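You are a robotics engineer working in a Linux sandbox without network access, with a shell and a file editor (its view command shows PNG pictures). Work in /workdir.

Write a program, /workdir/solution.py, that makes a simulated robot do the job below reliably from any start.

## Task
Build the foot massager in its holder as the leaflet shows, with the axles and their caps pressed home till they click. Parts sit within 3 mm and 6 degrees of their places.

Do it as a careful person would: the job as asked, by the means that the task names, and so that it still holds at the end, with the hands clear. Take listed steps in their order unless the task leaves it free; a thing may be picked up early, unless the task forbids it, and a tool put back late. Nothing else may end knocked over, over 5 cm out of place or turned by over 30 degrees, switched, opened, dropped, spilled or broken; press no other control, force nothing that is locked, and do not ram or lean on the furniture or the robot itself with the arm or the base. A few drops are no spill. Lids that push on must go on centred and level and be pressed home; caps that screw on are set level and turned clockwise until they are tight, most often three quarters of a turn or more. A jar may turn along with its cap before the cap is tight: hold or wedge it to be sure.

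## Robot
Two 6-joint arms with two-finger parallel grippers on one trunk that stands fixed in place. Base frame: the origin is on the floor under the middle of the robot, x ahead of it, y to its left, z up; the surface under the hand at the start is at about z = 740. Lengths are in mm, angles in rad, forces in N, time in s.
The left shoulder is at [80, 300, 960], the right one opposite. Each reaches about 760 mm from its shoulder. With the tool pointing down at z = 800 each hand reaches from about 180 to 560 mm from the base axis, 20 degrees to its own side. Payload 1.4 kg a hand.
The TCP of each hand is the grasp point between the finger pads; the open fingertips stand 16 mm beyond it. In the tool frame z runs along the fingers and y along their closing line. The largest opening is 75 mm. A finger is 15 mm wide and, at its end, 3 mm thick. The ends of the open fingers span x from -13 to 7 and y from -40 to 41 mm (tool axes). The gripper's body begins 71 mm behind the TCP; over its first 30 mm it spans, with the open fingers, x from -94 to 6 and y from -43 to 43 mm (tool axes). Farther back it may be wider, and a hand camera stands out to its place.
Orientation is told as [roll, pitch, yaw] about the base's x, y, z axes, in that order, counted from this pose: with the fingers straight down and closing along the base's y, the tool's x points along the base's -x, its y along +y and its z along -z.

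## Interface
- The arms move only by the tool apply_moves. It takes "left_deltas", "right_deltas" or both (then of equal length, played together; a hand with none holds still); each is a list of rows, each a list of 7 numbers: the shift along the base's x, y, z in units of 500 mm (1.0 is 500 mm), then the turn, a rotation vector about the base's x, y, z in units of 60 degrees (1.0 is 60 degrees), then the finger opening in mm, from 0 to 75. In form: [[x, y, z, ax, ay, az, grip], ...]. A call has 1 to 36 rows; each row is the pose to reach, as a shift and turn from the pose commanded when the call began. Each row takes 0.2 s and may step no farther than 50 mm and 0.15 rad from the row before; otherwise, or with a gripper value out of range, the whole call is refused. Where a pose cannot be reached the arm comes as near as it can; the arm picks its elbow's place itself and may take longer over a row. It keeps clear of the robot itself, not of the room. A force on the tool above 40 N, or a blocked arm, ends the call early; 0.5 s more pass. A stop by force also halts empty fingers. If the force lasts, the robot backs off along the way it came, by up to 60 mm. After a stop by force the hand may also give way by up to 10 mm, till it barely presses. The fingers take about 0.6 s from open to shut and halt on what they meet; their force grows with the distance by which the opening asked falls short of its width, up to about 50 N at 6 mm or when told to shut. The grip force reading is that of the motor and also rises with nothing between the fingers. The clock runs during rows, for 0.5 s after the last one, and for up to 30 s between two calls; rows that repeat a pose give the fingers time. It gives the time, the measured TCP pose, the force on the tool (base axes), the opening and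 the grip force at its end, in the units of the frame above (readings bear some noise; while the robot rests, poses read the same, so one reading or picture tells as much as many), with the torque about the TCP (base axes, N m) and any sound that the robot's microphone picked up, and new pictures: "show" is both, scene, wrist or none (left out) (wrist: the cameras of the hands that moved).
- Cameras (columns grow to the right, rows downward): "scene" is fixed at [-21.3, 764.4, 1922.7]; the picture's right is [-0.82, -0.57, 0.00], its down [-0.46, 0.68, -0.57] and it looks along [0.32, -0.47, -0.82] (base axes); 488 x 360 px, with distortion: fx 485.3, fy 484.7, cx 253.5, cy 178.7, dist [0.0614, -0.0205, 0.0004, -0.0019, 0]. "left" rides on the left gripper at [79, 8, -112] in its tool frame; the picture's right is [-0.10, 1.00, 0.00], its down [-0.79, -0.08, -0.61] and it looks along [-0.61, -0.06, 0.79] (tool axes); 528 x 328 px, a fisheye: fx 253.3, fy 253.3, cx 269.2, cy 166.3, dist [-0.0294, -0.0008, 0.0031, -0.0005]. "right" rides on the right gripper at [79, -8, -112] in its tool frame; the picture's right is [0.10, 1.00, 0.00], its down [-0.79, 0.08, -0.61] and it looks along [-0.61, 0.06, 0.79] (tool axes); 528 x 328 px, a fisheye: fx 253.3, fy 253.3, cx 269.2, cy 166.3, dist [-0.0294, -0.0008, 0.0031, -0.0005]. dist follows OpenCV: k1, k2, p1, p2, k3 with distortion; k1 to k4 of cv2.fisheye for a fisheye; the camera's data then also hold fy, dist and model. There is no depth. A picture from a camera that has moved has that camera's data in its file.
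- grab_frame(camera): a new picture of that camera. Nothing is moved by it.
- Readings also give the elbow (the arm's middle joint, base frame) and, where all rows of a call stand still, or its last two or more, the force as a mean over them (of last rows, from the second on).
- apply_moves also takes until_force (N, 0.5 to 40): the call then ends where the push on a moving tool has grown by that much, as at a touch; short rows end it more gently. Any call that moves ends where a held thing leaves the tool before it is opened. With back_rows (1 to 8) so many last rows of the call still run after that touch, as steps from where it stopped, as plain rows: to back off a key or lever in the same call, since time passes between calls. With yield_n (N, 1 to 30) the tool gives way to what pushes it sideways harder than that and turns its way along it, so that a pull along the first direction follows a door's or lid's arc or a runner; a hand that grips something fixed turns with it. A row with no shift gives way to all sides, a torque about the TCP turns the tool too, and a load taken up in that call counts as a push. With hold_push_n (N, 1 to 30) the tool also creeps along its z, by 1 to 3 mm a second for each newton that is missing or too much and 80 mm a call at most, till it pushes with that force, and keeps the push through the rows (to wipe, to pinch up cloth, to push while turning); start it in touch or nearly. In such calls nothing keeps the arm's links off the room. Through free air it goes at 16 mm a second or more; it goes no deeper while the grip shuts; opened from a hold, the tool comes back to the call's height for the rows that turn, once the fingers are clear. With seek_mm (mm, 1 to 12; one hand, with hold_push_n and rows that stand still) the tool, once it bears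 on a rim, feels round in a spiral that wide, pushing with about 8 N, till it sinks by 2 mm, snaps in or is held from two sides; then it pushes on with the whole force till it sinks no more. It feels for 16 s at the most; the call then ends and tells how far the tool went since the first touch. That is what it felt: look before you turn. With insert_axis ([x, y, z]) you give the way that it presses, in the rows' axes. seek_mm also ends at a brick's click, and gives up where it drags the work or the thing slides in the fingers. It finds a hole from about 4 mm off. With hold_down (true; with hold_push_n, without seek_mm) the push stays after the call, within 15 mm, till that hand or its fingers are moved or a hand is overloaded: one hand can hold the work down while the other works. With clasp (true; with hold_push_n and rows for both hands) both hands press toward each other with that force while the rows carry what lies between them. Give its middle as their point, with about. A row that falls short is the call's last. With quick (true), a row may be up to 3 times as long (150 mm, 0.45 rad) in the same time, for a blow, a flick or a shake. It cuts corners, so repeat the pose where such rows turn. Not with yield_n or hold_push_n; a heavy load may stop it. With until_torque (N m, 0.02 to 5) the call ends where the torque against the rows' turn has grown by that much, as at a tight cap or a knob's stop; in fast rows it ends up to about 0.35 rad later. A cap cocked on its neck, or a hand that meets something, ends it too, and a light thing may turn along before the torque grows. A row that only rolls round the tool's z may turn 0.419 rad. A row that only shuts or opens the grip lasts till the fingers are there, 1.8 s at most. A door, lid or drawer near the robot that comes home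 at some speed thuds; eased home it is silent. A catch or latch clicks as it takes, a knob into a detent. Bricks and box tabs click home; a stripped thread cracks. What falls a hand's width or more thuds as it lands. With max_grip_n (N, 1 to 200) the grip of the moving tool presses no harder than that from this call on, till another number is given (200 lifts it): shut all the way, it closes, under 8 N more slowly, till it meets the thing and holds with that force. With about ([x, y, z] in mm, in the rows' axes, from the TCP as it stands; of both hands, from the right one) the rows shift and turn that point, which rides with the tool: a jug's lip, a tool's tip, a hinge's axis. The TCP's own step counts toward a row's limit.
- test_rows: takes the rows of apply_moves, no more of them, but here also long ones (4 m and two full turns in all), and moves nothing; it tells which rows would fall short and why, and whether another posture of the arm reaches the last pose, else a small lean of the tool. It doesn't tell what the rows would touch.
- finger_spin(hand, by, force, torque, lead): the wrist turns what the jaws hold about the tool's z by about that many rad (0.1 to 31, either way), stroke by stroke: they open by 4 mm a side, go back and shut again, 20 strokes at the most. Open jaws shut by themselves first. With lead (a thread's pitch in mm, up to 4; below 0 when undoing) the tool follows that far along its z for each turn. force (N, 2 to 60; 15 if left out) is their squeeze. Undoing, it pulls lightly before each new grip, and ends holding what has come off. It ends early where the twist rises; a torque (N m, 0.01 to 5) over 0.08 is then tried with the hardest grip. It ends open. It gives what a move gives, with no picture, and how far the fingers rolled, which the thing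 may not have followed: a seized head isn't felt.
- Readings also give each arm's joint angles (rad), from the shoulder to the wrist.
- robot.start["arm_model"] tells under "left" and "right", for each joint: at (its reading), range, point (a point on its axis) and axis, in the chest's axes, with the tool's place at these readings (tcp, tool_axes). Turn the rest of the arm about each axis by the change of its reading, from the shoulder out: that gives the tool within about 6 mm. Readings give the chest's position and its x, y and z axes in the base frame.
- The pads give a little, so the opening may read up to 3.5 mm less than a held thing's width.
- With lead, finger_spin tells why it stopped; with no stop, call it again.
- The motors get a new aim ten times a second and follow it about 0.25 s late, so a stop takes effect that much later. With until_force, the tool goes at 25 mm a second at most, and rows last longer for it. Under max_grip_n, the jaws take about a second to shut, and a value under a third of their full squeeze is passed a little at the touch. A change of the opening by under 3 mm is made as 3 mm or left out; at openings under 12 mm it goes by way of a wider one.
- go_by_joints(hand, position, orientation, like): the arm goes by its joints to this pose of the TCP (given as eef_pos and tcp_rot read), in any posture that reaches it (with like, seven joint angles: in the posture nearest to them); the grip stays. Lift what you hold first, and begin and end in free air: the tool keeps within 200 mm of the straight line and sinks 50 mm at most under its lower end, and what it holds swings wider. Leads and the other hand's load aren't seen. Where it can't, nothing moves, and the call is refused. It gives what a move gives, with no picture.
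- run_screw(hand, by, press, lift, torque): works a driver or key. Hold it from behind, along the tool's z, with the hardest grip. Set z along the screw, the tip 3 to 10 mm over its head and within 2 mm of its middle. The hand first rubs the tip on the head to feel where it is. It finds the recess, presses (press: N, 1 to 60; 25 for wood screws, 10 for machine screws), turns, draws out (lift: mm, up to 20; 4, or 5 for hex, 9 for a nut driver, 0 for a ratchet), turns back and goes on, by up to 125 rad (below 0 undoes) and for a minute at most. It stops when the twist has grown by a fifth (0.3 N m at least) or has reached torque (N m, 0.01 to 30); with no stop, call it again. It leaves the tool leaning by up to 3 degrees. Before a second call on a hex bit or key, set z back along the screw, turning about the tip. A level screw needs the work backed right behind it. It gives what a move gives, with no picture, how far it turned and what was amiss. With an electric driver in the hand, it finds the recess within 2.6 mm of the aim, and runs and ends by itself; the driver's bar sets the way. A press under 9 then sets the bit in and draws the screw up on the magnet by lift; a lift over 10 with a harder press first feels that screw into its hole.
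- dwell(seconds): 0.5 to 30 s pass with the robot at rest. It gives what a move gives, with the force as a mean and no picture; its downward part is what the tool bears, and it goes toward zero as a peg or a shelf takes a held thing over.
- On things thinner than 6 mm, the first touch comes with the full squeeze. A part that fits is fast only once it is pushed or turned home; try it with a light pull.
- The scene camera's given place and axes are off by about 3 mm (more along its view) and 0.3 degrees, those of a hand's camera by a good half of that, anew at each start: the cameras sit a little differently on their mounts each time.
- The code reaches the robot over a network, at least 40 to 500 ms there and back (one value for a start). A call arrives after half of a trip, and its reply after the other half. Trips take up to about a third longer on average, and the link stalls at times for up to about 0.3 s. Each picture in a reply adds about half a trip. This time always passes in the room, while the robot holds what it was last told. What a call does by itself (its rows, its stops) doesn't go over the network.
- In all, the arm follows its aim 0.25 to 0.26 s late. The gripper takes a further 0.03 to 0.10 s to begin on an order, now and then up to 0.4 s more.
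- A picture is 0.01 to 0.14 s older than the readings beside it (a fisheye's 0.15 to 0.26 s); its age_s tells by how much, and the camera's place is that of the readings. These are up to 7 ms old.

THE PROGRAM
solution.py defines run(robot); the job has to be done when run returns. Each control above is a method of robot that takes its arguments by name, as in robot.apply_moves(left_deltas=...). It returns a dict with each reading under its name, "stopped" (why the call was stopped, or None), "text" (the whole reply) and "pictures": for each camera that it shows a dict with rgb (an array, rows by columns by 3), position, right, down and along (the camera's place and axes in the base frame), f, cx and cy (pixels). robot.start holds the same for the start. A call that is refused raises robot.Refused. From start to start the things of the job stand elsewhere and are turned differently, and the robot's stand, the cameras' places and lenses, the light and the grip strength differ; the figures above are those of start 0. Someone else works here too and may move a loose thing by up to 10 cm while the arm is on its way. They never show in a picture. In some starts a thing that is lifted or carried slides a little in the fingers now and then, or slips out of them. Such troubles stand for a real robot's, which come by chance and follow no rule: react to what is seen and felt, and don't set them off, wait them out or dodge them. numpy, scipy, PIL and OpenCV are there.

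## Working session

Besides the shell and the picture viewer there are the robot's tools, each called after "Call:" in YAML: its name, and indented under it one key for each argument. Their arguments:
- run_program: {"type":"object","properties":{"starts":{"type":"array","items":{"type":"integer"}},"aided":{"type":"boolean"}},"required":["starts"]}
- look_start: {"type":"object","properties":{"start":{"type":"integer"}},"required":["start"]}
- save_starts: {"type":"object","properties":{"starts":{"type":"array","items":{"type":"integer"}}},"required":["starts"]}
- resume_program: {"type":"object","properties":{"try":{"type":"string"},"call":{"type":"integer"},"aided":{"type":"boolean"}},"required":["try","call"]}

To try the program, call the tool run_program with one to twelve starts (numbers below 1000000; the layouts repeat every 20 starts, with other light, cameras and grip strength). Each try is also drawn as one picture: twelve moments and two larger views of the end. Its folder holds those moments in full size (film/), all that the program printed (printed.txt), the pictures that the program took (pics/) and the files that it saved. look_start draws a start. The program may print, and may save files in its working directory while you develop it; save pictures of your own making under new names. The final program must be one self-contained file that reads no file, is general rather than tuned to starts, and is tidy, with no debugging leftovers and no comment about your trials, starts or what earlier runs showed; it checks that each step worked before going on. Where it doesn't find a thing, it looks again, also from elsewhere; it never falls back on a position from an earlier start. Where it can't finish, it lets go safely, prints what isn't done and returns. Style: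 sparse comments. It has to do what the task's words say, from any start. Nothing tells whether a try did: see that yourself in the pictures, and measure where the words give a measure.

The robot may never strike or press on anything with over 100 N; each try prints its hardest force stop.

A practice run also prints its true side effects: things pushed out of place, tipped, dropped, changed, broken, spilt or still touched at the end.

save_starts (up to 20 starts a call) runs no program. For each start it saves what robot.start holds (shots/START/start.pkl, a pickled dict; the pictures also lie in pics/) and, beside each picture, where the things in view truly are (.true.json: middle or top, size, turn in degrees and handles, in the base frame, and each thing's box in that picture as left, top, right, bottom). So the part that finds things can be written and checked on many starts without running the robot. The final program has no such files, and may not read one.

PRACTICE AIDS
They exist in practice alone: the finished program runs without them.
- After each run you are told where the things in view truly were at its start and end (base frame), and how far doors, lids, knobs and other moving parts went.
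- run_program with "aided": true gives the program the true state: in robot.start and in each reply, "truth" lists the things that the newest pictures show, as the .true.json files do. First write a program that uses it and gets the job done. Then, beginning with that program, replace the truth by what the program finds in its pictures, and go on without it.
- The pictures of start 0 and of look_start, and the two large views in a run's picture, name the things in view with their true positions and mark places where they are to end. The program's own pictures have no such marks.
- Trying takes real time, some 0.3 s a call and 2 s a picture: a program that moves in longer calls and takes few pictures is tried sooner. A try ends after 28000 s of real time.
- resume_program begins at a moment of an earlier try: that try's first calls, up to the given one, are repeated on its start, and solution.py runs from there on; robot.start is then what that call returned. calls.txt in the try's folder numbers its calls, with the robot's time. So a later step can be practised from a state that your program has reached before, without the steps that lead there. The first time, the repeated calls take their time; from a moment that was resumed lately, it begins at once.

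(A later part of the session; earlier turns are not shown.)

```bash
cd /workdir && cat src/40*.py src/50*.py
```

```text
JOINT_LOW = np.array([-2.583, -1.536, 0.40, -1.536, 0.035, -2.059])
JOINT_HIGH = np.array([3.019, 2.059, 3.054, 1.536, 3.107, 2.059])
JOINT_STIFFNESS = np.array([80.0, 80.0, 80.0, 10.0, 10.0, 10.0])
UPPER_ARM, FOREARM, WRIST, HAND = 264.0, np.array([245.0, 0, 60]), 74.0, np.array([44.0, 0, 166.3])

# What the motors do not tell: joint zeros, tool place and turn, base place and tilt, sag, and play.
FAULT_MEAN = np.r_[np.zeros(17), 0, 0, 0.010, 0.015, -0.003, -0.001, -0.001, -0.0035, -0.0035, -0.0035]
FAULT_SPREAD = np.r_[np.full(6, 0.035), np.full(3, 3.0), np.full(3, 0.015), np.full(3, 6.0), 0.015, 0.02,
                     0.002, 0.004, 0.015, 0.015, np.full(6, 0.002)]


class Linkage:
    """The kinematics of one arm, for any number of postures at once."""

    def __init__(self, sign):
        self.sign = sign
        self.base = np.array([60.0, -300.0 * sign, 960.0])
        self.faults = FAULT_MEAN.copy()

    def chain(self, q):
        """The tool pose that the motors read, a point on each joint's axis, and the axes."""
        q, s = np.moveaxis(q, -1, 0), self.sign
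        waist = turn(2, s * q[0])
        upper = waist @ turn(1, q[1])
        fore = upper @ turn(1, q[2] - np.pi / 2)
        wrist = fore @ turn(1, q[3] - np.pi / 2)
        hand = wrist @ turn(0, -s * (q[4] - np.pi / 2))
        rot = hand @ turn(2, -s * q[5]) @ DOWN
        links = [0 * waist[..., 0], 20 * waist[..., 0], UPPER_ARM * upper[..., 2], fore @ FOREARM,
                 -WRIST * wrist[..., 2], 0 * waist[..., 0]]
        points = self.base + np.cumsum(np.stack(links, -2), -2)
        axes = [s * waist[..., 2]] + [waist[..., 1]] * 3 + [-s * wrist[..., 0], -s * hand[..., 2]]
        return pose(points[..., 5, :] + rot @ HAND, rot), points, np.stack(axes, -2)

    def forward(self, q):
        return self.chain(q)[0]

    def jacobian(self, q):
        frame, points, axes = self.chain(q)
        return np.vstack([np.cross(axes, frame[:3, 3] - points).T, axes.T])

    def pushing(self, q, force):
        """What to ask of the soft joints so that the tool, held up at q, bears straight down with this force."""
        frame, points, axes = self.chain(q)
        return q - force * np.cross(axes, frame[..., None, :3, 3] - points)[..., 2] / 1000 / JOINT_STIFFNESS

    def backward(self, frame):
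        rot = frame[..., :3, :3]
        w = frame[..., :3, 3] - rot @ HAND - self.base
        waist = np.arctan2(w[..., 1], w[..., 0])
        m = turn(2, -waist) @ rot @ DOWN
        pitch = np.arctan2(m[..., 0, 2], m[..., 2, 2])
        out, high = norm(w[..., :2]) - 20 + WRIST * np.sin(pitch), w[..., 2] + WRIST * np.cos(pitch)
        fore = norm(FOREARM)
        bend = np.arccos(np.clip((out ** 2 + high ** 2 - UPPER_ARM ** 2 - fore ** 2) / (2 * UPPER_ARM * fore), -1, 1))
        shoulder = np.arctan2(out, high) - np.arctan2(fore * np.sin(bend), UPPER_ARM + fore * np.cos(bend))
        elbow = bend + np.arctan2(FOREARM[2], FOREARM[0])
        return np.stack([self.sign * waist, shoulder, elbow, pitch + np.pi - shoulder - elbow,
                         np.pi / 2 + self.sign * np.arcsin(np.clip(m[..., 1, 2], -1, 1)),
                         -self.sign * np.arctan2(m[..., 1, 0], m[..., 1, 1])], -1)

    def weight(self, q):
        """The torque of the arm's own weight about each joint."""
        frame, points, axes = self.chain(q)
        masses = ((1.3, points[..., 1:3, :].mean(-2), 2), (1.0, points[..., 2:4, :].mean(-2), 3),
                  (0.45, points[..., 3, :], 3), (0.4, points[..., 4, :], 4),
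                  (0.75, points[..., 4, :] + 70 * frame[..., :3, 2], 6))
        return sum((np.cross(at[..., None, :] - points, -9.81e-3 * mass * UP) * axes).sum(-1) * (np.arange(6) < joints)
                   for mass, at, joints in masses)

    def truly(self, q, play=0.0, faults=None):
        """Where the tool truly is at these readings; play tells the way that each joint last went."""
        f = self.faults if faults is None else faults
        sag = np.zeros(f.shape[:-1] + (6,))
        sag[..., 1:5] = f[..., 17:21]
        frame = self.forward(q + f[..., :6] + sag * self.weight(q) + f[..., 21:] * play)
        footing = pose(self.base + f[..., 12:15], turn(0, f[..., 15]) @ turn(1, f[..., 16])) @ pose(-self.base)
        return footing @ frame @ pose(f[..., 6:9], spin(f[..., 9:12]))

    def posture(self, frame, play=0.0):
        """The readings at which the tool truly has this pose."""
        q = aim = self.backward(frame)
        for _ in range(4):
            q = q + aim - self.backward(self.truly(q, play))
        return q

    @staticmethod
    def leeway(q):
        return np.minimum(q - JOINT_LOW, JOINT_HIGH - q).min(-1)


def lever(arm):
    """Carries a step (shift, turn) of a body over to a point of it that lies arm away."""
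    out = np.eye(6)
    out[:3, 3:] = np.cross(arm, np.eye(3))
    return out


def search(score, covariance, first=3000):
    """The step with the best score, by rounds of ever narrower draws."""
    draw = np.random.default_rng(1)
    root = np.linalg.cholesky(covariance + 1e-12 * np.eye(len(covariance)))
    steps = np.zeros((1, len(root)))
    for count, scale in ((first, 1.2), (600, 0.35), (400, 0.18), (300, 0.09), (200, 0.05)):
        tries = steps[draw.integers(len(steps), size=count)] + scale * draw.normal(size=(count, len(root)))
        steps = np.vstack([steps, tries])
        worth = score(steps @ root.T) - 0.004 * norm(steps) ** 2
        steps = steps[np.argsort(-worth)[:12]]
    return root @ steps[0], worth.max()


class Thing:
    """A rigid body whose pose is kept relative to its parent: the room, another thing or a hand."""

    def __init__(self, kind, local, parent=None):
        self.kind, self.local, self.parent = kind, local, parent
        self.index, self.shade, self.support, self.clash = None, 0.0, 0.0, 0.0
        self.seen, self.shown, self.strikes, self.tries = 0, 0, 0, 0

    @property
    def frame(self):
        return self.parent.frame @ self.local if self.parent else self.local

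    @property
    def place(self):
        return self.frame[:3, 3]

    @property
    def gainsaid(self):
        """Whether the last pictures showed the cloth in its place; a glossy face may mirror some."""
        return self.clash > (0.5 if self.support > 0.6 else 0.2)

    def hulls(self):
        frame = self.frame
        return [carry(frame, hull) for hull in self.kind.hulls]

    def nudge(self, step):
        self.local = bump(self.local, step)

    def slope(self, size):
        rows = np.eye(size)[self.index]
        if self.parent:
            base = self.parent.frame
            rows = np.kron(np.eye(2), base[:3, :3]) @ rows + lever(self.place - base[:3, 3]) @ self.parent.slope(size)
        return rows


class Map:
    """The things, the scene camera and the faults of the arms, estimated together from outlines in pictures."""

    def __init__(self):
        self.bodies, self.things, self.arms, self.doubt = [], [], [], np.zeros((0, 0))
        self.racked, self.stand_heading = [-1, 0, 1], 0.0

    def add(self, body, spread):
        body.index = len(self.doubt) + np.arange(len(spread))
        self.doubt = np.pad(self.doubt, (0, len(spread)))
        self.loosen(body, spread)
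        self.bodies.append(body)
        if getattr(body, "kind", None):
            self.things.append(body)
        return body

    def remove(self, thing):
        children = [other for other in self.things if other.parent is thing]
        if thing.kind is STAND:
            self.racked = [round(axle.local[0, 3] / STAND_PITCH) for axle in children]
            self.stand_heading = heading(thing.frame)
        for child in children:
            self.remove(child)
        keep = np.setdiff1d(np.arange(len(self.doubt)), thing.index)
        self.doubt = self.doubt[np.ix_(keep, keep)]
        self.bodies.remove(thing)
        self.things.remove(thing)
        for body in self.bodies:
            body.index = np.searchsorted(keep, body.index)

    def loosen(self, body, spread):
        """Adds doubt about a body: a spread for each of its numbers, or rows of numbers that vary together."""
        modes = np.diag(spread) if np.ndim(spread) == 1 else spread
        self.doubt[np.ix_(body.index, body.index)] += modes.T @ modes

    def fade(self, index, share):
        self.doubt[index] *= share
        self.doubt[:, index] *= share

    def put(self, thing, parent, local, spread):
        thing.parent, thing.local = parent, local
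        self.fade(thing.index, 0)
        self.loosen(thing, spread)

    def hand_over(self, thing, parent):
        size, frame = len(self.doubt), thing.frame
        before = thing.slope(size)
        thing.parent, thing.local = parent, inverse(parent.frame) @ frame if parent else frame
        after = thing.slope(size)
        own = after[:, thing.index].copy()
        after[:, thing.index] = 0
        change = np.eye(size)
        change[thing.index] = own.T @ (before - after)
        self.doubt = change @ self.doubt @ change.T

    def of(self, family):
        return [thing for thing in self.things if thing.kind.family == family]

    def relative(self, body, other):
        """How the pose of body as seen from other depends on the estimate."""
        size = len(self.doubt)
        return body.slope(size) - lever(body.frame[:3, 3] - other.frame[:3, 3]) @ other.slope(size)

    def nudge(self, step):
        for body in self.bodies:
            body.nudge(step[body.index])

    def stage(self, view):
        """Draws what the view should show: how many bodies cover each pixel, and where the robot hides them."""
        view.frame = view.mount.frame @ view.offset
        view.things = [thing for thing in self.things if view.covers(thing.hulls()[0])]
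        view.crowd, view.robot = np.zeros(view.shape, np.uint8), view.shelf()
        for thing in view.things:
            for hull in thing.hulls() if thing.kind is not LEAFLET else ():
                layer = np.zeros(view.shape, np.uint8)
                view.paint(layer, hull, 1)
                view.crowd += layer
        for arm in self.arms:
            for hull in arm.hulls(arm is view.mount):
                if view.covers(hull):
                    view.paint(view.robot, hull, 1, grow=2)

    def contour(self, view, thing):
        """Points of the thing's outline and holes that are open to view, and their outward directions; also in pixels."""
        frame, held = thing.frame, thing.parent is view.mount
        parts = [(hull, thing.kind.colour) for hull in thing.hulls()]
        if unit(view.eye - thing.place) @ frame[:3, 2] > 0.35:
            parts += [(carry(frame, hole), "hole") for hole in thing.kind.holes]
        for hull, look in parts:
            points, outward = outline(hull, view.eye, (1.5 if look == "hole" else 3.0) / view.focal[0])
            pixels = view.project(points)
            normals = unit(view.project(points + 0.1 * outward) - pixels)
            inner, outer = pixels - 2 * normals, pixels + 2.5 * normals
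            clear = view.pick(view.valid, inner) & view.pick(view.valid, outer) > 0
            clear &= held | (view.pick(view.robot, pixels) == 0)
            if look == "hole":
                clear &= held | (view.pick(view.crowd, pixels) <= len(thing.kind.hulls))
                clear &= np.ptp(pixels, axis=0).max() > 6
            else:
                clear &= (view.pick(view.crowd, outer) == 0) & (view.pick(view.crowd, inner) <= 1)
            if clear.sum() > 3:
                yield look, points[clear], outward[clear], pixels[clear], normals[clear]

    def vagueness(self, mount):
        """How the pose of a camera's mount beside the holder depends on the estimate, and its covariance."""
        holders = self.of("holder")
        rows = self.relative(mount, holders[0]) if holders else mount.slope(len(self.doubt))
        return rows, rows @ self.doubt @ rows.T

    def probes(self, view, things):
        """Points just inside and just outside the open outlines, more of them where these bend."""
        pairs = [np.zeros((2, 0, 3))]
        for thing in things:
            margin = min(0.02 * norm(thing.place - view.eye), thing.kind.block[1] / 2)
            for look, points, outward, _, normals in self.contour(view, thing):
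                way = np.cumsum(0.1 + np.minimum(norm(normals - np.roll(normals, 1, 0)), 0.8))
                some = np.searchsorted(way, np.linspace(0, way[-1], max(int(way[-1] / 0.6), 12)))
                if look in ("wood", "red"):
                    pairs.append([points[some] + side * margin * outward[some] for side in (-1, 1)])
        return np.concatenate(pairs, 1)

    def register(self, views, body, spread):
        """Searches for a hand or a thing that is too far off for outlines to be traced; gives rows and their step."""
        hand, tests = body in self.arms, []
        for view in views:
            self.stage(view)
            image = view.wood.astype(np.float32) - view.blue - view.white
            things = [thing for thing in view.things
                      if (view.mount is body and thing.parent not in self.arms if hand else thing is body)]
            if things and not hand:
                own = np.zeros(view.shape, np.uint8)
                view.paint(own, body.hulls()[0], 1)
                image = 2 * view.red - np.abs(image) if body.kind is CAP else image * (view.crowd <= own)
            pairs = self.probes(view, things)
            pairs = pairs[:, np.any(view.pick(image, view.project(pairs)) != 0, 0)]
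            if pairs.shape[1] > 4:
                tests.append((view, cv2.GaussianBlur(image.astype(np.float32), (0, 0), 2.5), pairs[:, ::pairs.shape[1] // 150 + 1]))

        def score(steps):
            moved = (body.frame @ inverse(bump(body.frame, steps)) if hand
                     else body.parent.frame @ bump(body.local, steps) @ inverse(body.frame))
            worth = 0
            for view, image, pairs in tests:
                within, beside = (view.pick(image, view.project(carry(moved, points))) for points in pairs)
                worth += (np.minimum(within, 0) + np.maximum(within, 0) * np.maximum(-beside, 0) * 2).mean(1)
            return worth

        if not tests:
            return None
        rows = self.vagueness(body)[0] if hand else np.eye(len(self.doubt))[body.index]
        before = self.doubt.copy()
        self.loosen(body, spread)
        step, worth = search(score, rows @ self.doubt @ rows.T)
        if worth > score(np.zeros((1, 6)))[0] + 0.35:
            return rows, step
        self.doubt = before

    def trace(self, view, thing, doubt, slack):
        """The offsets of the thing's edges in the view from where they are expected, and their slopes."""
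        rows = self.relative(thing, view.mount)
        vague = rows @ doubt @ rows.T
        slopes, offsets, count = [], [], 0
        for look, points, outward, pixels, normals in self.contour(view, thing):
            pull = outward * norm(view.project(points + 0.1 * outward) - pixels)[:, None] * 10
            slope = np.c_[pull, np.cross(points - thing.place, pull)]
            reach = min(2.5 * np.sqrt(np.einsum("ni,ij,nj->n", slope, vague, slope).mean()) + slack, 14)
            offset, found = view.edges(pixels, normals, reach if thing.seen else min(reach, slack + 2), look)
            slopes.append(np.c_[slope, np.eye(2)[int(look == "hole")] + 0 * pixels][found])
            offsets.append(offset[found])
            count += len(found)
        return (rows, np.vstack(slopes), np.concatenate(offsets), count) if count else None

    def fit(self, views, only=None, astray=()):
        """Fits the estimate to the views; astray names bodies that may be far off, each with how far."""
        def gain(doubt, rows):
            return doubt @ rows.T @ inverse(rows @ doubt @ rows.T + np.diag(np.repeat([0.04, 1e-6], 3)))

        size = len(self.doubt)
        total, leads = np.zeros(size), []
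        for rows, step in filter(None, (self.register(views, body, spread) for body, spread in astray)):
            step = gain(self.doubt, rows) @ step
            self.nudge(step)
            total += step
            leads.append(rows)
        prior = doubt = self.doubt
        for rows in leads:
            doubt = doubt - 0.9 * gain(doubt, rows) @ rows @ doubt
        for slack in (3.0, 3.0, 2.2, 1.8):
            traces = []
            for view in views:
                self.stage(view)
                traces += [(view, thing, self.trace(view, thing, doubt, slack))
                           for thing in view.things if not only or thing in only]
            traces = [(view, thing, *found) for view, thing, found in traces if found]
            step = np.zeros(size)
            for scale in (2 * slack, slack, slack / 2, slack / 3):
                info, pull = np.zeros((size, size)), np.zeros(size)
                for view, thing, rows, slope, offset, _ in traces:
                    if len(offset) < 4:
                        continue
                    weight = 4 / (1 + ((offset - slope[:, :6] @ (rows @ step)) / scale) ** 2) ** 2
                    a, b = slope.T * weight @ slope, slope.T * weight @ offset
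                    pixel = norm(thing.place - view.eye) / view.focal[0]
                    shift = np.hypot(0.12, 0.2 * pixel)
                    flaws = np.r_[np.full(3, shift), np.full(3, shift / max(thing.kind.block)), 0.4, 0.5]
                    share = np.eye(8) - a @ inverse(a + np.diag(flaws ** -2.0))
                    used = np.flatnonzero(rows.any(0))
                    info[np.ix_(used, used)] += rows[:, used].T @ (share @ a)[:6, :6] @ rows[:, used]
                    pull += rows.T @ (share @ b)[:6]
                doubt = np.linalg.solve(np.eye(size) + prior @ info, prior)
                step = doubt @ (pull + info @ total) - total
            self.nudge(step)
            total += step
        self.doubt = (doubt + doubt.T) / 2
        for thing in only or self.things:
            thing.support, thing.clash, thing.shown = 0.0, 0.0, 0
        for view, thing, rows, slope, offset, count in traces:
            close = np.sum(np.abs(offset - slope[:, :6] @ (rows @ step)) < 1.3)
            thing.support, thing.shown = max(thing.support, close / max(count, 12)), max(thing.shown, count)
        for view in views:
            self.stage(view)
            for thing in view.things:
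                if not only or thing in only:
                    self.judge(view, thing)

    @staticmethod
    def bare(view, thing, margin):
        """The share of the thing's outline, taken margin pixels inside, at which the view shows the table cloth."""
        hull = thing.hulls()[0]
        if not view.covers(hull):
            return None
        points, outward = outline(hull, view.eye, 3.0 / view.focal[0])
        pixel = norm(thing.place - view.eye) / view.focal[0]
        inner = view.project(points - min(margin * pixel, thing.kind.block[1]) * outward)
        clear = view.pick(view.valid, inner) > 0
        if thing.parent is not view.mount:
            clear &= view.pick(view.robot, inner) == 0
        return view.pick(view.blue, inner[clear]).mean() if clear.sum() >= max(6, 0.3 * len(clear)) else None

    @staticmethod
    def vacant(view, thing):
        """Whether the view shows cloth or paper in much of the place of the thing."""
        hull = thing.hulls()[0]
        inner = view.project(hull.mean(0) + 0.75 * (outline(hull, view.eye, 0.01)[0] - hull.mean(0)))
        return view.pick(view.blue | view.white & ~view.wood, inner).mean() > 0.4

    def judge(self, view, thing):
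        """Notes how far the picture gainsays the thing, and whether it is of light or dark wood."""
        bare = self.bare(view, thing, 2.5)
        if bare is None:
            return
        thing.clash = max(thing.clash, bare)
        thing.seen += thing.support > 0.4
        if thing.kind.family in SHADES and not thing.parent and bare < 0.15 and unit(view.eye - thing.place)[2] > 0.6:
            points, outward = outline(thing.hulls()[0], view.eye, 2.0 / view.focal[0])
            top = thing.hulls()[0].mean(0)
            top[2] = 2 * top[2] - TABLE
            face = top + (points - top) * [0.55, 0.55, 0]
            inner, outer = view.project(face), view.project(points + 12 * outward)
            clear = (view.pick(view.blue | ~view.valid, inner, 1) == 0) & (view.pick(view.robot, inner) == 0)
            own = inner[clear & (view.pick(view.crowd, inner) == 1)]
            cloth = view.pick(view.light, outer)[view.pick(view.blue, outer) > 0]
            if len(own) > 5 and len(cloth) > 5:
                red, green, blue = (np.percentile(view.pick(plane, own), 60) for plane in cv2.split(view.rgb))
                hue = (green - blue) / max(red - blue, 5)
                light = np.log(((red + green + blue) / 3 + 1) ** 2 / np.percentile(cloth, 70) / view.cloth)
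                thing.shade += np.clip((hue - 0.52) / 0.1 + (light - 0.15) / 0.8, -1.5, 1.5)
                thing.kind = SHADES[thing.kind.family][int(thing.shade > 0)]

    @staticmethod
    def fringe(view, thing):
        """The share of the thing's outline that borders on wood which nothing accounts for."""
        points, outward = outline(thing.hulls()[0], view.eye, 2.0 / view.focal[0])
        outer = view.project(points + 3.5 * norm(thing.place - view.eye) / view.focal[0] * outward)
        return np.mean(view.pick(view.wood & (cv2.dilate(view.crowd, np.ones((3, 3))) == 0) & (view.robot == 0), outer))

    def detect(self, views, patterns):
        """Adds what lies on the table in one of the views, is not known yet and is gainsaid by none of them."""
        found, added = [], {}
        for view in views:
            self.stage(view)
            found += [(worth, kind, frame, view) for worth, kind, frame in self.sightings(view, patterns)]
        for worth, kind, frame, view in sorted(found, key=lambda entry: -entry[0]):
            if kind is STAND and np.cos(heading(frame) - self.stand_heading) < 0:
                frame = frame @ standing(0, 0, np.pi, 0)
            thing = Thing(kind, frame)
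            middle = kind.hulls[0].mean(0)
            core = carry(frame, middle + (kind.hulls[0][::3] - middle) * [[[0.2]], [[0.5]], [[0.8]]]).reshape(-1, 3)
            if (len(self.of(kind.family)) >= STOCK[kind.family] + SURPLUS * (kind not in FITTINGS)
                    or np.mean(view.pick(view.crowd | view.robot * (kind is not HOLDER), view.project(core)) > 0) > 0.5
                    or any(block_distance(carry(inverse(other.frame), core), other.kind.block).min() < 0
                           for other in self.things if other.parent not in self.arms)
                    or any((self.bare(other, thing, 5) or 0) > 0.5 for other in views)):
                continue
            added[self.add(thing, [60, 60, 0.15, 0.002, 0.002, 0.2])] = view
            for k in self.racked if kind is STAND else ():
                self.add(Thing(AXLE, pose([k * STAND_PITCH, 0, 8]), thing), [0.7, 0.7, 0.2, 0.015, 0.015, 0])
            for other in views:
                self.stage(other)
        if added:
            self.fit(views, [thing for thing in self.things if thing in added or thing.parent in added])
        for thing, view in added.items():
            if thing.support < 0.3 or self.fringe(view, thing) > 0.25:
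                self.remove(thing)

    def sightings(self, view, patterns):
        known = cv2.dilate(view.crowd, np.ones((3, 3), np.uint8))
        for leaflet in self.of("leaflet"):
            view.paint(known, leaflet.hulls()[0], 1)
        for colour, own in (("wood", view.wood & ~view.red), ("red", view.red)):
            free = (cv2.dilate(own.astype(np.uint8), np.ones((3, 3), np.uint8)) > 0) & ~view.blue & (known == 0)
            count, labels = cv2.connectedComponents(cv2.morphologyEx(free.astype(np.uint8), cv2.MORPH_OPEN, np.ones((3, 3))))
            for label in range(1, count):
                pixels = np.argwhere(labels == label)[:, ::-1]
                spots = view.on_plane(pixels, TABLE + 12)
                near = (spots[:, 0] > 140) & (spots[:, 0] < 760) & (np.abs(spots[:, 1]) < 760)
                near &= unit(view.eye - spots)[:, 2] > 0.45
                for kind, rests in patterns if near.sum() > 8 else ():
                    if kind.colour == colour:
                        yield from self.match(view, kind, rests, pixels[near], spots[near].mean(0), free)

    @staticmethod
    def match(view, kind, rests, pixels, spot, free):
        """Slides the outline of the kind, in each of its resting poses, over a patch of pixels."""
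        middle = kind.hulls[0].mean(0)
        for rest in rests:
            centre = carry(rest, middle)
            frame = shifted(rest, np.r_[spot[:2] - centre[:2], TABLE])
            points, outward = outline(carry(frame, kind.hulls[0]), view.eye, 0.004)
            rim = view.project(points)
            area = cv2.contourArea(rim.astype(np.float32))
            if len(pixels) < 0.2 * area:
                return
            some = np.linspace(0, len(rim), 32, endpoint=False).astype(int)
            normals = unit(view.project(points + 0.1 * outward) - rim)[some]
            rim = rim[some] - view.project(carry(frame, middle))
            margin = min(max(1.6, 0.08 * np.sqrt(area)), 0.2 * norm(rim).min() + 1)
            tries = pixels[(pixels % max(int(margin / 1.4), 1) == 0).all(1)]
            inner, outer, core = (tries[:, None] + ring for ring in (rim - margin * normals, rim + margin * normals, rim / 2))
            worth = (view.pick(free, inner) * (0.35 + 0.65 * view.pick(view.blue, outer)) - 0.3 * view.pick(free, outer)
                     - view.pick(view.blue, inner) - view.pick(view.blue, core)).mean(1)
            while len(worth) and worth.max() > 0.5:
                best = tries[worth.argmax()]
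                at = view.on_plane(best, TABLE + centre[2])
                yield worth.max() + 0.5 * (kind.block[0] > 50), kind, shifted(rest, np.r_[at[:2] - centre[:2], TABLE])
                worth[norm(tries - best) < 0.6 * np.sqrt(area)] = 0

    def find_leaflet(self, view, holder):
        """Looks behind the holder for the white foot and sides of the leaflet on the cloth."""
        foot, side = np.linspace(-200, 200, 15), np.linspace(10, 90, 5)
        inner = carry(LEAFLET_SLOPE, np.vstack([grid((7,), foot, (0,)), grid(side, (-205, 205), (0,))]))
        outer = np.vstack([grid((-8,), foot, (0,)), carry(LEAFLET_SLOPE, grid(side, (-220, 220), (0,)))])
        guess = np.array([holder.place[0] + 220, holder.place[1] + 60, 0])
        white, blue = (cv2.GaussianBlur(mask.astype(np.float32), (0, 0), 1.2) for mask in (view.white, view.blue))

        def score(steps):
            within, beside = (view.project(carry(standing(*(guess + steps).T), points)) for points in (inner, outer))
            return (view.pick(white, within) * (0.3 + 0.7 * view.pick(blue, beside)) - view.pick(blue, within)).mean(1)

        step, worth = search(score, np.diag([25.0, 70.0, 0.09]) ** 2, 8000)
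        if worth > 0.55:
            self.add(Thing(LEAFLET, standing(*(guess + step)) @ LEAFLET_SLOPE), [6, 10, 0.5, 0.002, 0.01, 0.02])
```

```bash
cd /workdir && cat src/60*.py src/70*.py
```

```text
FRICTION = np.array([0.0065, 0.013, 0.0095, 0.016, 0.015, 0.019])
WOBBLE = np.array([0.9, 0.9, 0.9, 0.003, 0.003, 0.003])
STICTION = np.array([1.1, 1.3, 1.5, 1.3, 1.9, 1.1])
SELF_SPAN = np.array([1, 1, 1, 150, 150, 150])
SHOULDER, UPPER_BALLS = np.eye(6)[1], 5


def camera_frame(picture):
    axes = np.array([picture["right"], picture["down"], picture["along"]], float).T
    return pose(picture["position"], Rotation.from_matrix(axes).as_matrix())


class Arm(Linkage):
    """One arm: its readings, where its hand truly is, and rows that lead each joint by its friction."""

    def __init__(self, side, start):
        super().__init__(-1 if side == "left" else 1)
        self.side, self.index, self.load, self.grip = side, None, None, 75.0
        self.play, self.wobble, self.aim, self.adrift = np.zeros(6), np.zeros(6), None, False
        self.stiction = np.tile(STICTION, (2, 1))
        self.read(start)
        self.camera = inverse(self.reading) @ camera_frame(start["pictures"][side])

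    def read(self, reply):
        side = self.side
        rot = Rotation.from_euler("xyz", reply[side + "_tcp_rot"]).as_matrix()
        self.width, self.force = reply[side + "_gripper_width"], np.array(reply[side + "_force"], float)
        self.reckon(pose(reply[side + "_eef_pos"], rot @ DOWN), np.delete(reply[side + "_joint angles"], 2))

    def reckon(self, reading, q):
        weight = np.array([6, 6, 6, 2000, 2000, 2000])
        slope = np.vstack([self.jacobian(q) * weight[:, None], 3000 * np.eye(6)])
        self.q = q + np.linalg.lstsq(slope, np.r_[gap(reading, self.forward(q)) * weight, np.zeros(6)], None)[0]
        self.reading, self.aim = reading, self.q.copy() if self.aim is None else self.aim
        self.play = np.clip((self.aim - self.q) / self.drag(self.q), -1, 1)
        self.nudge(np.zeros(len(self.faults) + 6))

    def drag(self, q):
        """How far each moving joint trails its aim."""
        return FRICTION + 0.12 * np.abs(self.weight(q)) / JOINT_STIFFNESS

    def nudge(self, step):
        self.faults, self.wobble = self.faults + step[:-6], self.wobble + step[-6:]
        self.frame = bump(self.truly(self.q, self.play), self.wobble)
        self.angles = self.q + self.faults[21:] * self.play
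        self.rates = None

    def slope(self, size):
        if self.rates is None:
            tries = self.truly(self.q, self.play, self.faults + np.diag(FAULT_SPREAD) * 0.01)
            self.rates = np.c_[gap(tries, self.truly(self.q, self.play)).T / (FAULT_SPREAD * 0.01), np.eye(6)]
        rows = np.zeros((6, size))
        rows[:, self.index] = self.rates
        return rows

    def hulls(self, from_hand):
        """What of the arm may hide things in a picture."""
        hulls = [carry(self.frame, hull) for hull in hand_hulls(self.width)]
        if not from_hand:
            cube = grid(*[(-32, 32)] * 3)
            joints = [*self.chain(self.q)[1][1:5], carry(self.frame, [-44, 0, -100])]
            hulls += [np.vstack([a + cube, b + cube]) for a, b in zip(joints, joints[1:])]
            hulls.append(carry(self.frame, grid((0, 102), (-20, 20), (-137, -107))))
        return hulls

    def balls(self, q, opening, load=None):
        """Centres and radii of spheres that cover the upper arm, the forearm, the hand and its load."""
        hand = hand_balls(opening, self.sign)
        if load is not None:
            hand = np.vstack([hand, load])
        joints = self.chain(q)[1]
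        links = [joints[..., k, :] + share * (joints[..., k + 1, :] - joints[..., k, :])
                 for k, count in ((1, UPPER_BALLS), (2, 6), (3, 2)) for share in np.arange(count) / count]
        centres = np.concatenate([np.stack(links + [joints[..., 4, :]], -2), carry(self.truly(q), hand[:, :3])], -2)
        return centres, np.r_[np.full(len(links) + 1, 52), hand[:, 3]]

    def might(self, q):
        """For each posture, the hardest push whose aim is free and near enough not to count as a blocked arm."""
        forces = np.arange(12, 43, 2)
        aims = self.pushing(q, forces[:, None, None]).reshape(-1, 6)
        strain = gap(self.forward(aims), np.tile(self.forward(q), (len(forces), 1, 1)))
        centres, radii = self.balls(aims, 30)
        some = ((radii > 10) | (np.arange(len(radii)) % 6 == 0)) & (np.arange(len(radii)) >= UPPER_BALLS)
        room = np.min([(block_distance(carry(inverse(frame), centres[:, some]), block) - radii[some]).min(1)
                       for frame, block in FIXTURES], 0)
        good = (norm(strain[:, :3]) < 205) & (norm(strain[:, 3:]) < 0.68) & (room > 14) & (self.leeway(aims) > 0.03)
        return 10 + 2 * np.cumprod(good.reshape(len(forces), -1), 0).sum(0)

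    def holds(self, kind):
        return -6 < self.width - 2 * kind.block[1] < 3

    def load_balls(self):
        return gripped(self.load.kind, self.load.local) if self.load else None

    def line(self, goal):
        """Postures along the straight way to the true pose goal."""
        step = gap(goal, self.frame)
        shares = np.linspace(0, 1, int(norm(step * SELF_SPAN) / 5) + 2)[1:, None]
        return self.posture(bump(self.frame, shares * step - self.wobble))

    def aims(self, postures):
        """What to ask of the joints to pass through the postures; a joint that turns back first crosses its play."""
        aims, last, play = [self.aim], self.angles, self.play
        busy = np.abs(postures - last).max(0) > 0.15 * FRICTION
        for q, lead in zip(postures, self.drag(postures) - self.faults[21:]):
            play = np.where(busy & (np.abs(q - last) > 1e-4), np.sign(q - last), play * busy)
            aims += [last + lead * play, q + lead * play]
            last = q
        return np.array(aims)

    def spaced(self, aims, pace):
        """One aim for each row, at most pace mm apart."""
        frames = self.forward(aims)
        steps = gap(frames[1:], frames[:-1])
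        way = np.r_[0, np.cumsum(np.maximum(norm(steps[:, :3]) / pace, norm(steps[:, 3:]) / 0.12) + 1e-9)]
        marks = np.linspace(0, way[-1], int(way[-1]) + 2)[1:]
        return np.stack([np.interp(marks, way, joint) for joint in aims.T], 1)

    def rows(self, aims):
        steps = gap(self.forward(aims), self.forward(self.aim)) / np.repeat([500, np.pi / 3], 3)
        return np.c_[steps, np.full(len(steps), self.grip)].tolist()

    def pulse(self, step):
        """Aims that jolt the joints over their friction by this small step and leave them without strain."""
        way = np.sign(step)
        jolt = way * self.stiction[(way > 0) * 1, range(6)] * self.drag(self.q) + step * [1, 1.6, 1.6, 1.6, 2.2, 2]
        jolt /= max(1, *norm((self.jacobian(self.q) @ jolt).reshape(2, 3)) / [40, 0.11])
        slow = np.where(np.arange(6) == 0, jolt, step)
        return self.q + np.array([0 * step, jolt, slow, slow, step])

    def learn(self, step, went):
        short = (np.abs(step) - went * np.sign(step) + 0.002 * (went * np.sign(step) < 0.001)) * (step != 0)
        which = (step > 0) * 1, range(6)
        self.stiction[which] += np.clip(0.7 * short / self.drag(self.q), -0.25, 0.25)
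        self.stiction = np.clip(self.stiction, 0.6 * STICTION, 1.5 * STICTION)


def gripped(kind, local):
    balls = kind_balls(kind)
    return np.c_[carry(local, balls[:, :3]), balls[:, 3]]
JERK = np.array([0.001, 0.002, 0.002, 0.002, 0.0015, 0.002])
ASTRAY = np.r_[0.1 * FAULT_SPREAD, np.repeat([3, 0.012], 3)]


class Rig:
    """The robot with its map: looking, and moving clear of what is known."""

    def __init__(self, robot):
        self.robot, self.map, self.sounds = robot, Map(), ""
        self.arms = self.map.arms = [Arm(side, robot.start) for side in ("left", "right")]
        for arm in self.arms:
            self.map.add(arm, np.r_[FAULT_SPREAD, WOBBLE])
        self.scene = self.map.add(Thing(None, camera_frame(robot.start["pictures"]["scene"])), np.repeat([4, 0.006], 3))
        self.holder, self.draw = None, np.random.default_rng(0)

    def other(self, arm):
        return self.arms[arm is self.arms[0]]

    def view(self, mount):
        if mount is self.scene:
            return View(self.robot.grab_frame(camera="scene")["pictures"]["scene"], mount, np.eye(4))
        picture = self.robot.grab_frame(camera=mount.side)["pictures"][mount.side]
        mount.reckon(camera_frame(picture) @ inverse(mount.camera), mount.q)
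        return View(picture, mount, mount.camera)

    def measure(self, *mounts):
        views = [self.view(mount) for mount in mounts]
        self.map.fit(views, astray=[(arm, ASTRAY) for arm in self.arms if arm in mounts])
        return views

    def look(self, mount):
        """Takes a picture and brings the map up to date: what it gainsays goes, and what is new is added."""
        view, = self.measure(mount)
        if mount is not self.scene and not self.trusts(view):
            return
        for thing in [thing for thing in self.map.things if not thing.parent and thing is not self.holder]:
            thing.strikes = 0 if thing.support > 0.5 else thing.strikes + (thing.shown > 20 and thing.support < 0.3)
            if (thing.gainsaid or thing.strikes > 2) and thing.kind is not LEAFLET:
                self.map.remove(thing)
        self.map.detect([view], [(kind, rests) for kind, rests in UPRIGHT if not (kind in FITTINGS and self.map.of(kind.family))])
        if self.map.of("holder") and not self.map.of("leaflet"):
            self.map.find_leaflet(view, self.map.of("holder")[0])

    def trusts(self, view):
        votes = [1 if thing.support > 0.5 and thing.clash < 0.1 else -1 if thing.gainsaid else 0
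                 for thing in view.things if thing.parent not in self.arms]
        return sum(votes) >= 0 and np.trace(self.map.vagueness(view.mount)[1][3:, 3:]) < 0.015 ** 2

    def order(self, arm, aim, control, **arguments):
        try:
            reply = getattr(self.robot, control)(**arguments)
        except self.robot.Refused as why:
            raise Trouble(f"a move was refused ({why})") from why
        short = reply["stopped"] or ("out of reach" if "out of reach" in reply["text"] else None)
        before, arm.aim = arm.reading, aim
        for each in self.arms:
            each.read(reply)
        share = 0.97 * np.exp(-norm(gap(arm.reading, before) * SELF_SPAN) / 150)
        arm.wobble *= share
        arm.nudge(np.zeros(len(arm.index)))
        self.map.fade(arm.index[-6:], share)
        self.map.loosen(arm, np.r_[0 * FAULT_SPREAD, WOBBLE * np.sqrt(1 - share ** 2)])
        self.sounds += str(reply.get("heard", ""))
        if short:
            arm.aim, arm.adrift = arm.q.copy(), True
            raise Trouble(f"the {arm.side} arm was stopped ({short})")

    def send(self, arm, aims, rest=1):
        if arm.adrift:
            self.anchor(arm)
        rows = arm.rows(aims)
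        self.order(arm, aims[-1], "apply_moves", **{arm.side + "_deltas": rows + rows[-1:] * rest})

    def anchor(self, arm):
        """After a stop the commanded pose is not known; a move on the spot sets it anew."""
        frame = arm.forward(arm.q)
        with contextlib.suppress(Trouble):
            self.order(arm, arm.q.copy(), "go_by_joints", hand=arm.side, position=frame[:3, 3].tolist(),
                       orientation=Rotation.from_matrix(frame[:3, :3] @ DOWN).as_euler("xyz").tolist(),
                       like=np.insert(arm.q, 2, 0).tolist())
        arm.adrift = False

    def ease(self, arm):
        self.send(arm, arm.spaced(np.array([arm.aim, arm.q]), 15))

    def drive(self, arm, postures, pace=30):
        aims = arm.spaced(arm.aims(postures), pace)
        for part in np.array_split(aims, (len(aims) + 32) // 33):
            self.send(arm, part)
            if np.any(np.abs(arm.aim - arm.q) > 2 * arm.drag(arm.q) + 0.025):
                self.ease(arm)
                raise Trouble(f"the {arm.side} arm was held back")

    def glide(self, arm, goal, pace=15):
        """Moves the hand straight to the goal, or as far as it reaches."""
        postures = arm.line(goal)
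        postures = postures[np.cumprod(arm.leeway(postures) > min(arm.leeway(arm.angles) - 0.005, 0.03)) > 0]
        if len(postures):
            self.drive(arm, postures, pace)

    def settle(self, arm, goal, point, slack, along=None):
        """Edges the hand on, with the fewest joints, until its point (tool frame) is within slack of the goal's.

        What lies along the given step counts only as height. Tells how many moves it took.
        """
        sets = grid(*[(0, 1)] * 6)[1:]
        count = np.eye(6) if along is None else np.eye(6) - np.outer(along / along[2] - np.eye(6)[2], np.eye(6)[2])
        for moves in range(14):
            measure = count @ lever(arm.frame[:3, :3] @ point) / slack[:, None]
            miss = measure @ gap(goal, arm.frame)
            if norm(miss) < 1 + 0.07 * moves:
                break
            slope = measure @ arm.jacobian(arm.q)
            steps = sets * (np.linalg.pinv(slope * sets[:, None]) @ miss)
            cost = norm(steps @ slope.T - miss) ** 2 + sets @ (norm(slope.T) * JERK) ** 2
            step = steps[cost.argmin()]
            step, before = step * min(1, 0.02 / np.abs(step).max()), arm.q
            self.send(arm, arm.pulse(step), rest=0)
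            arm.learn(step, arm.q - before)
        return moves

    def grip(self, arm, opening):
        arm.grip = float(opening)
        try:
            self.send(arm, arm.aim[None])
        except Trouble:
            self.send(arm, arm.aim[None])

    def clearance(self, arm, q, opening, load=None, skip=(), extra=(), alone=False, floor=TABLE):
        """For each posture, the least distance of the arm and its load from anything else."""
        centres, radii = arm.balls(q, int(opening), load)
        own = len(radii) - (0 if load is None else len(load))
        least = (centres[..., 2] - radii + 12 * (radii < 5))[:, :own].min(1) - floor
        blocks = [(thing.frame, thing.kind.block) for thing in self.map.things
                  if thing not in skip and thing.parent not in (self.arms if alone else [arm])]
        for frame, block in [*blocks, *extra, *FIXTURES]:
            back = inverse(frame)
            rough = block_distance(carry(back, centres[:, UPPER_BALLS::12]), block).min(1)
            near = rough < least.clip(max=60) + 150
            if near.any():
                room = block_distance(carry(back, centres[near, UPPER_BALLS:]), block) - radii[UPPER_BALLS:]
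                least[near] = np.minimum(least[near], room.min(1))
        if not alone:
            other = self.other(arm)
            theirs, sizes = other.balls(other.angles, int(other.width))
            big = sizes > 8.5
            theirs, sizes = np.vstack([theirs[big], other.frame[:3, 3]]), np.r_[sizes[big], 25 + other.width / 2]
            big = radii > 4
            near = np.flatnonzero(cdist(centres[:, :UPPER_BALLS + 14].reshape(-1, 3), theirs[::4]).reshape(len(q), -1).min(1) < 290)
            for k in near:
                least[k] = min(least[k], (cdist(centres[k, big], theirs) - sizes - radii[big, None]).min() - 42)
        return least

    def route(self, arm, goal):
        """Postures that lead to the goal, by way of at most three others, with room to spare."""
        start, load = arm.angles, arm.load_balls()
        ends = self.clearance(arm, np.array([start, goal]), arm.width, load, floor=TABLE + 30)

        def eased(q, rise, back):
            frame = arm.forward(q)
            inward = unit((arm.base - frame[:3, 3]) * [1, 1, 0])
            return arm.backward(shifted(frame, rise * UP + back * inward))

        options = [[]]
        for _ in range(150):
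            top, back = self.draw.uniform(830, 1130), self.draw.uniform(0, 1, 2) ** 2 * 260
            vias = [eased(q, max(top - arm.forward(q)[2, 3], 0), b) for q, b in zip((start, goal), back)]
            perch = self.perch(arm, np.degrees(self.draw.normal((start[0] + goal[0]) / 2, 0.3)), np.degrees(goal[5] / 2))
            options += [vias, [vias[0]], [vias[1]], [(vias[0] + vias[1]) / 2], [vias[0], perch, vias[1]]]
        options = [np.array([start, *vias, goal]) for vias in options]
        options = [corners for corners in options if len(corners) == 2 or arm.leeway(corners[1:-1]).min() > 0.06]
        spans = [norm(np.diff(corners, axis=0) * [450, 450, 350, 220, 180, 130]) for corners in options]
        best, best_room = None, -1e9
        order = np.argsort([span.sum() + 40 * len(span) for span in spans])
        for k in order[np.unique(np.r_[0, np.linspace(0, len(order) - 1, 90)].astype(int))]:
            way = np.r_[0, np.cumsum(spans[k] + 1e-6)]
            marks = np.union1d(np.linspace(0, way[-1], int(way[-1] / 22) + 2), way)
            postures = np.stack([np.interp(marks, way, joint) for joint in options[k].T], 1)
            wanted = np.minimum(np.minimum(ends[0] + 0.12 * marks, ends[1] + 0.12 * (way[-1] - marks)) - 1.5, 28)
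            room = (self.clearance(arm, postures, arm.width, load, floor=TABLE + 30) - wanted).min()
            if room > best_room:
                best, best_room = postures[1:], room
            if room > 0:
                break
        if best_room < -8:
            raise Blocked(f"the {arm.side} arm has no free way")
        return best

    def travel(self, arm, goal):
        """Moves the arm to a posture; the other one makes way if it has to."""
        try:
            postures = self.route(arm, goal)
        except Blocked:
            self.park(self.other(arm))
            postures = self.route(arm, goal)
        self.drive(arm, postures)

    def park(self, arm, waist=-25):
        if np.abs(arm.angles - self.perch(arm, waist)).max() < 0.05:
            return
        try:
            self.drive(arm, self.route(arm, self.perch(arm, waist)))
        except Blocked:
            for each in (self.other(arm), arm):
                self.drive(each, self.route(each, self.perch(each, waist if each is arm else -25)))

    def asides(self, arm):
        """Two perches, well apart, that hide the least of the table from the scene camera."""
        waists = np.arange(-80, 21, 10)
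        spots = grid(np.arange(220, 641, 35), np.arange(-560, 561, 40), (TABLE + 20,))
        centres, radii = arm.balls(np.array([self.perch(arm, waist) for waist in waists]), 75)
        misses = norm(np.cross(centres[:, radii > 10, None] - self.scene.place, unit(spots - self.scene.place)))
        hidden = (misses < radii[radii > 10, None] + 10).any(1) @ np.exp(-(spots[:, 1] / 450) ** 2) + np.abs(waists + 25) / 50
        best = waists[hidden.argmin()]
        return best, waists[(hidden + 1e3 * (np.abs(waists - best) < 45)).argmin()]

    def perch(self, arm, waist, roll=0.0):
        """A high posture near the shoulder, turned toward the middle by waist."""
        q = arm.backward(pose(arm.base + [270, 0, 85], tool(0, 14)))
        return q + np.radians([waist, 0, 0, 0, 0, roll])

    @staticmethod
    def apart(arm, q, avoid):
        centres, radii = arm.balls(q, int(arm.width))
        return all((cdist(centres, theirs) - sizes - radii[:, None]).min() > 75 for theirs, sizes in avoid)

    def observe(self, arm, targets, worth, avoid=()):
        """Takes the camera to the free place of most worth that shows all the targets, if there is one."""
        q = self.draw.uniform([-1.2, -0.6, 0.7, 0, 0.9, -1.85], [1.5, 1.3, 2.8, 1.45, 2.25, 1.85], (40000, 6))
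        q[:, 3] = np.pi - q[:, 1] - q[:, 2] - q[:, 3]
        q = np.vstack([arm.angles, q[arm.leeway(q) > 0.1]])
        cameras = arm.truly(q) @ arm.camera
        eyes = cameras[:, None, :3, 3]
        rays = unit((targets - eyes) @ cameras[:, :3, :3])
        shows = (rays[..., 2] > 0.64) & (rays[..., 1] > -0.5) & ((rays[..., 1] < -0.06) | (np.abs(rays[..., 0]) > 0.6))
        merit = worth(eyes[:, 0]) + 0.7 * (np.arange(len(q)) == 0)
        order = np.flatnonzero((shows & ~shelved(eyes, targets - eyes)).all(1))
        order = order[np.argsort(-merit[order])][:600]
        free = (k for k in order if self.apart(arm, q[k], avoid) and self.clearance(arm, q[k:k + 1], arm.width)[0] > 25)
        for k in itertools.islice(free, 4):
            try:
                if k:
                    self.drive(arm, self.route(arm, q[k]))
                    self.ease(arm)
                return True
            except Blocked:
                pass
        return False
```

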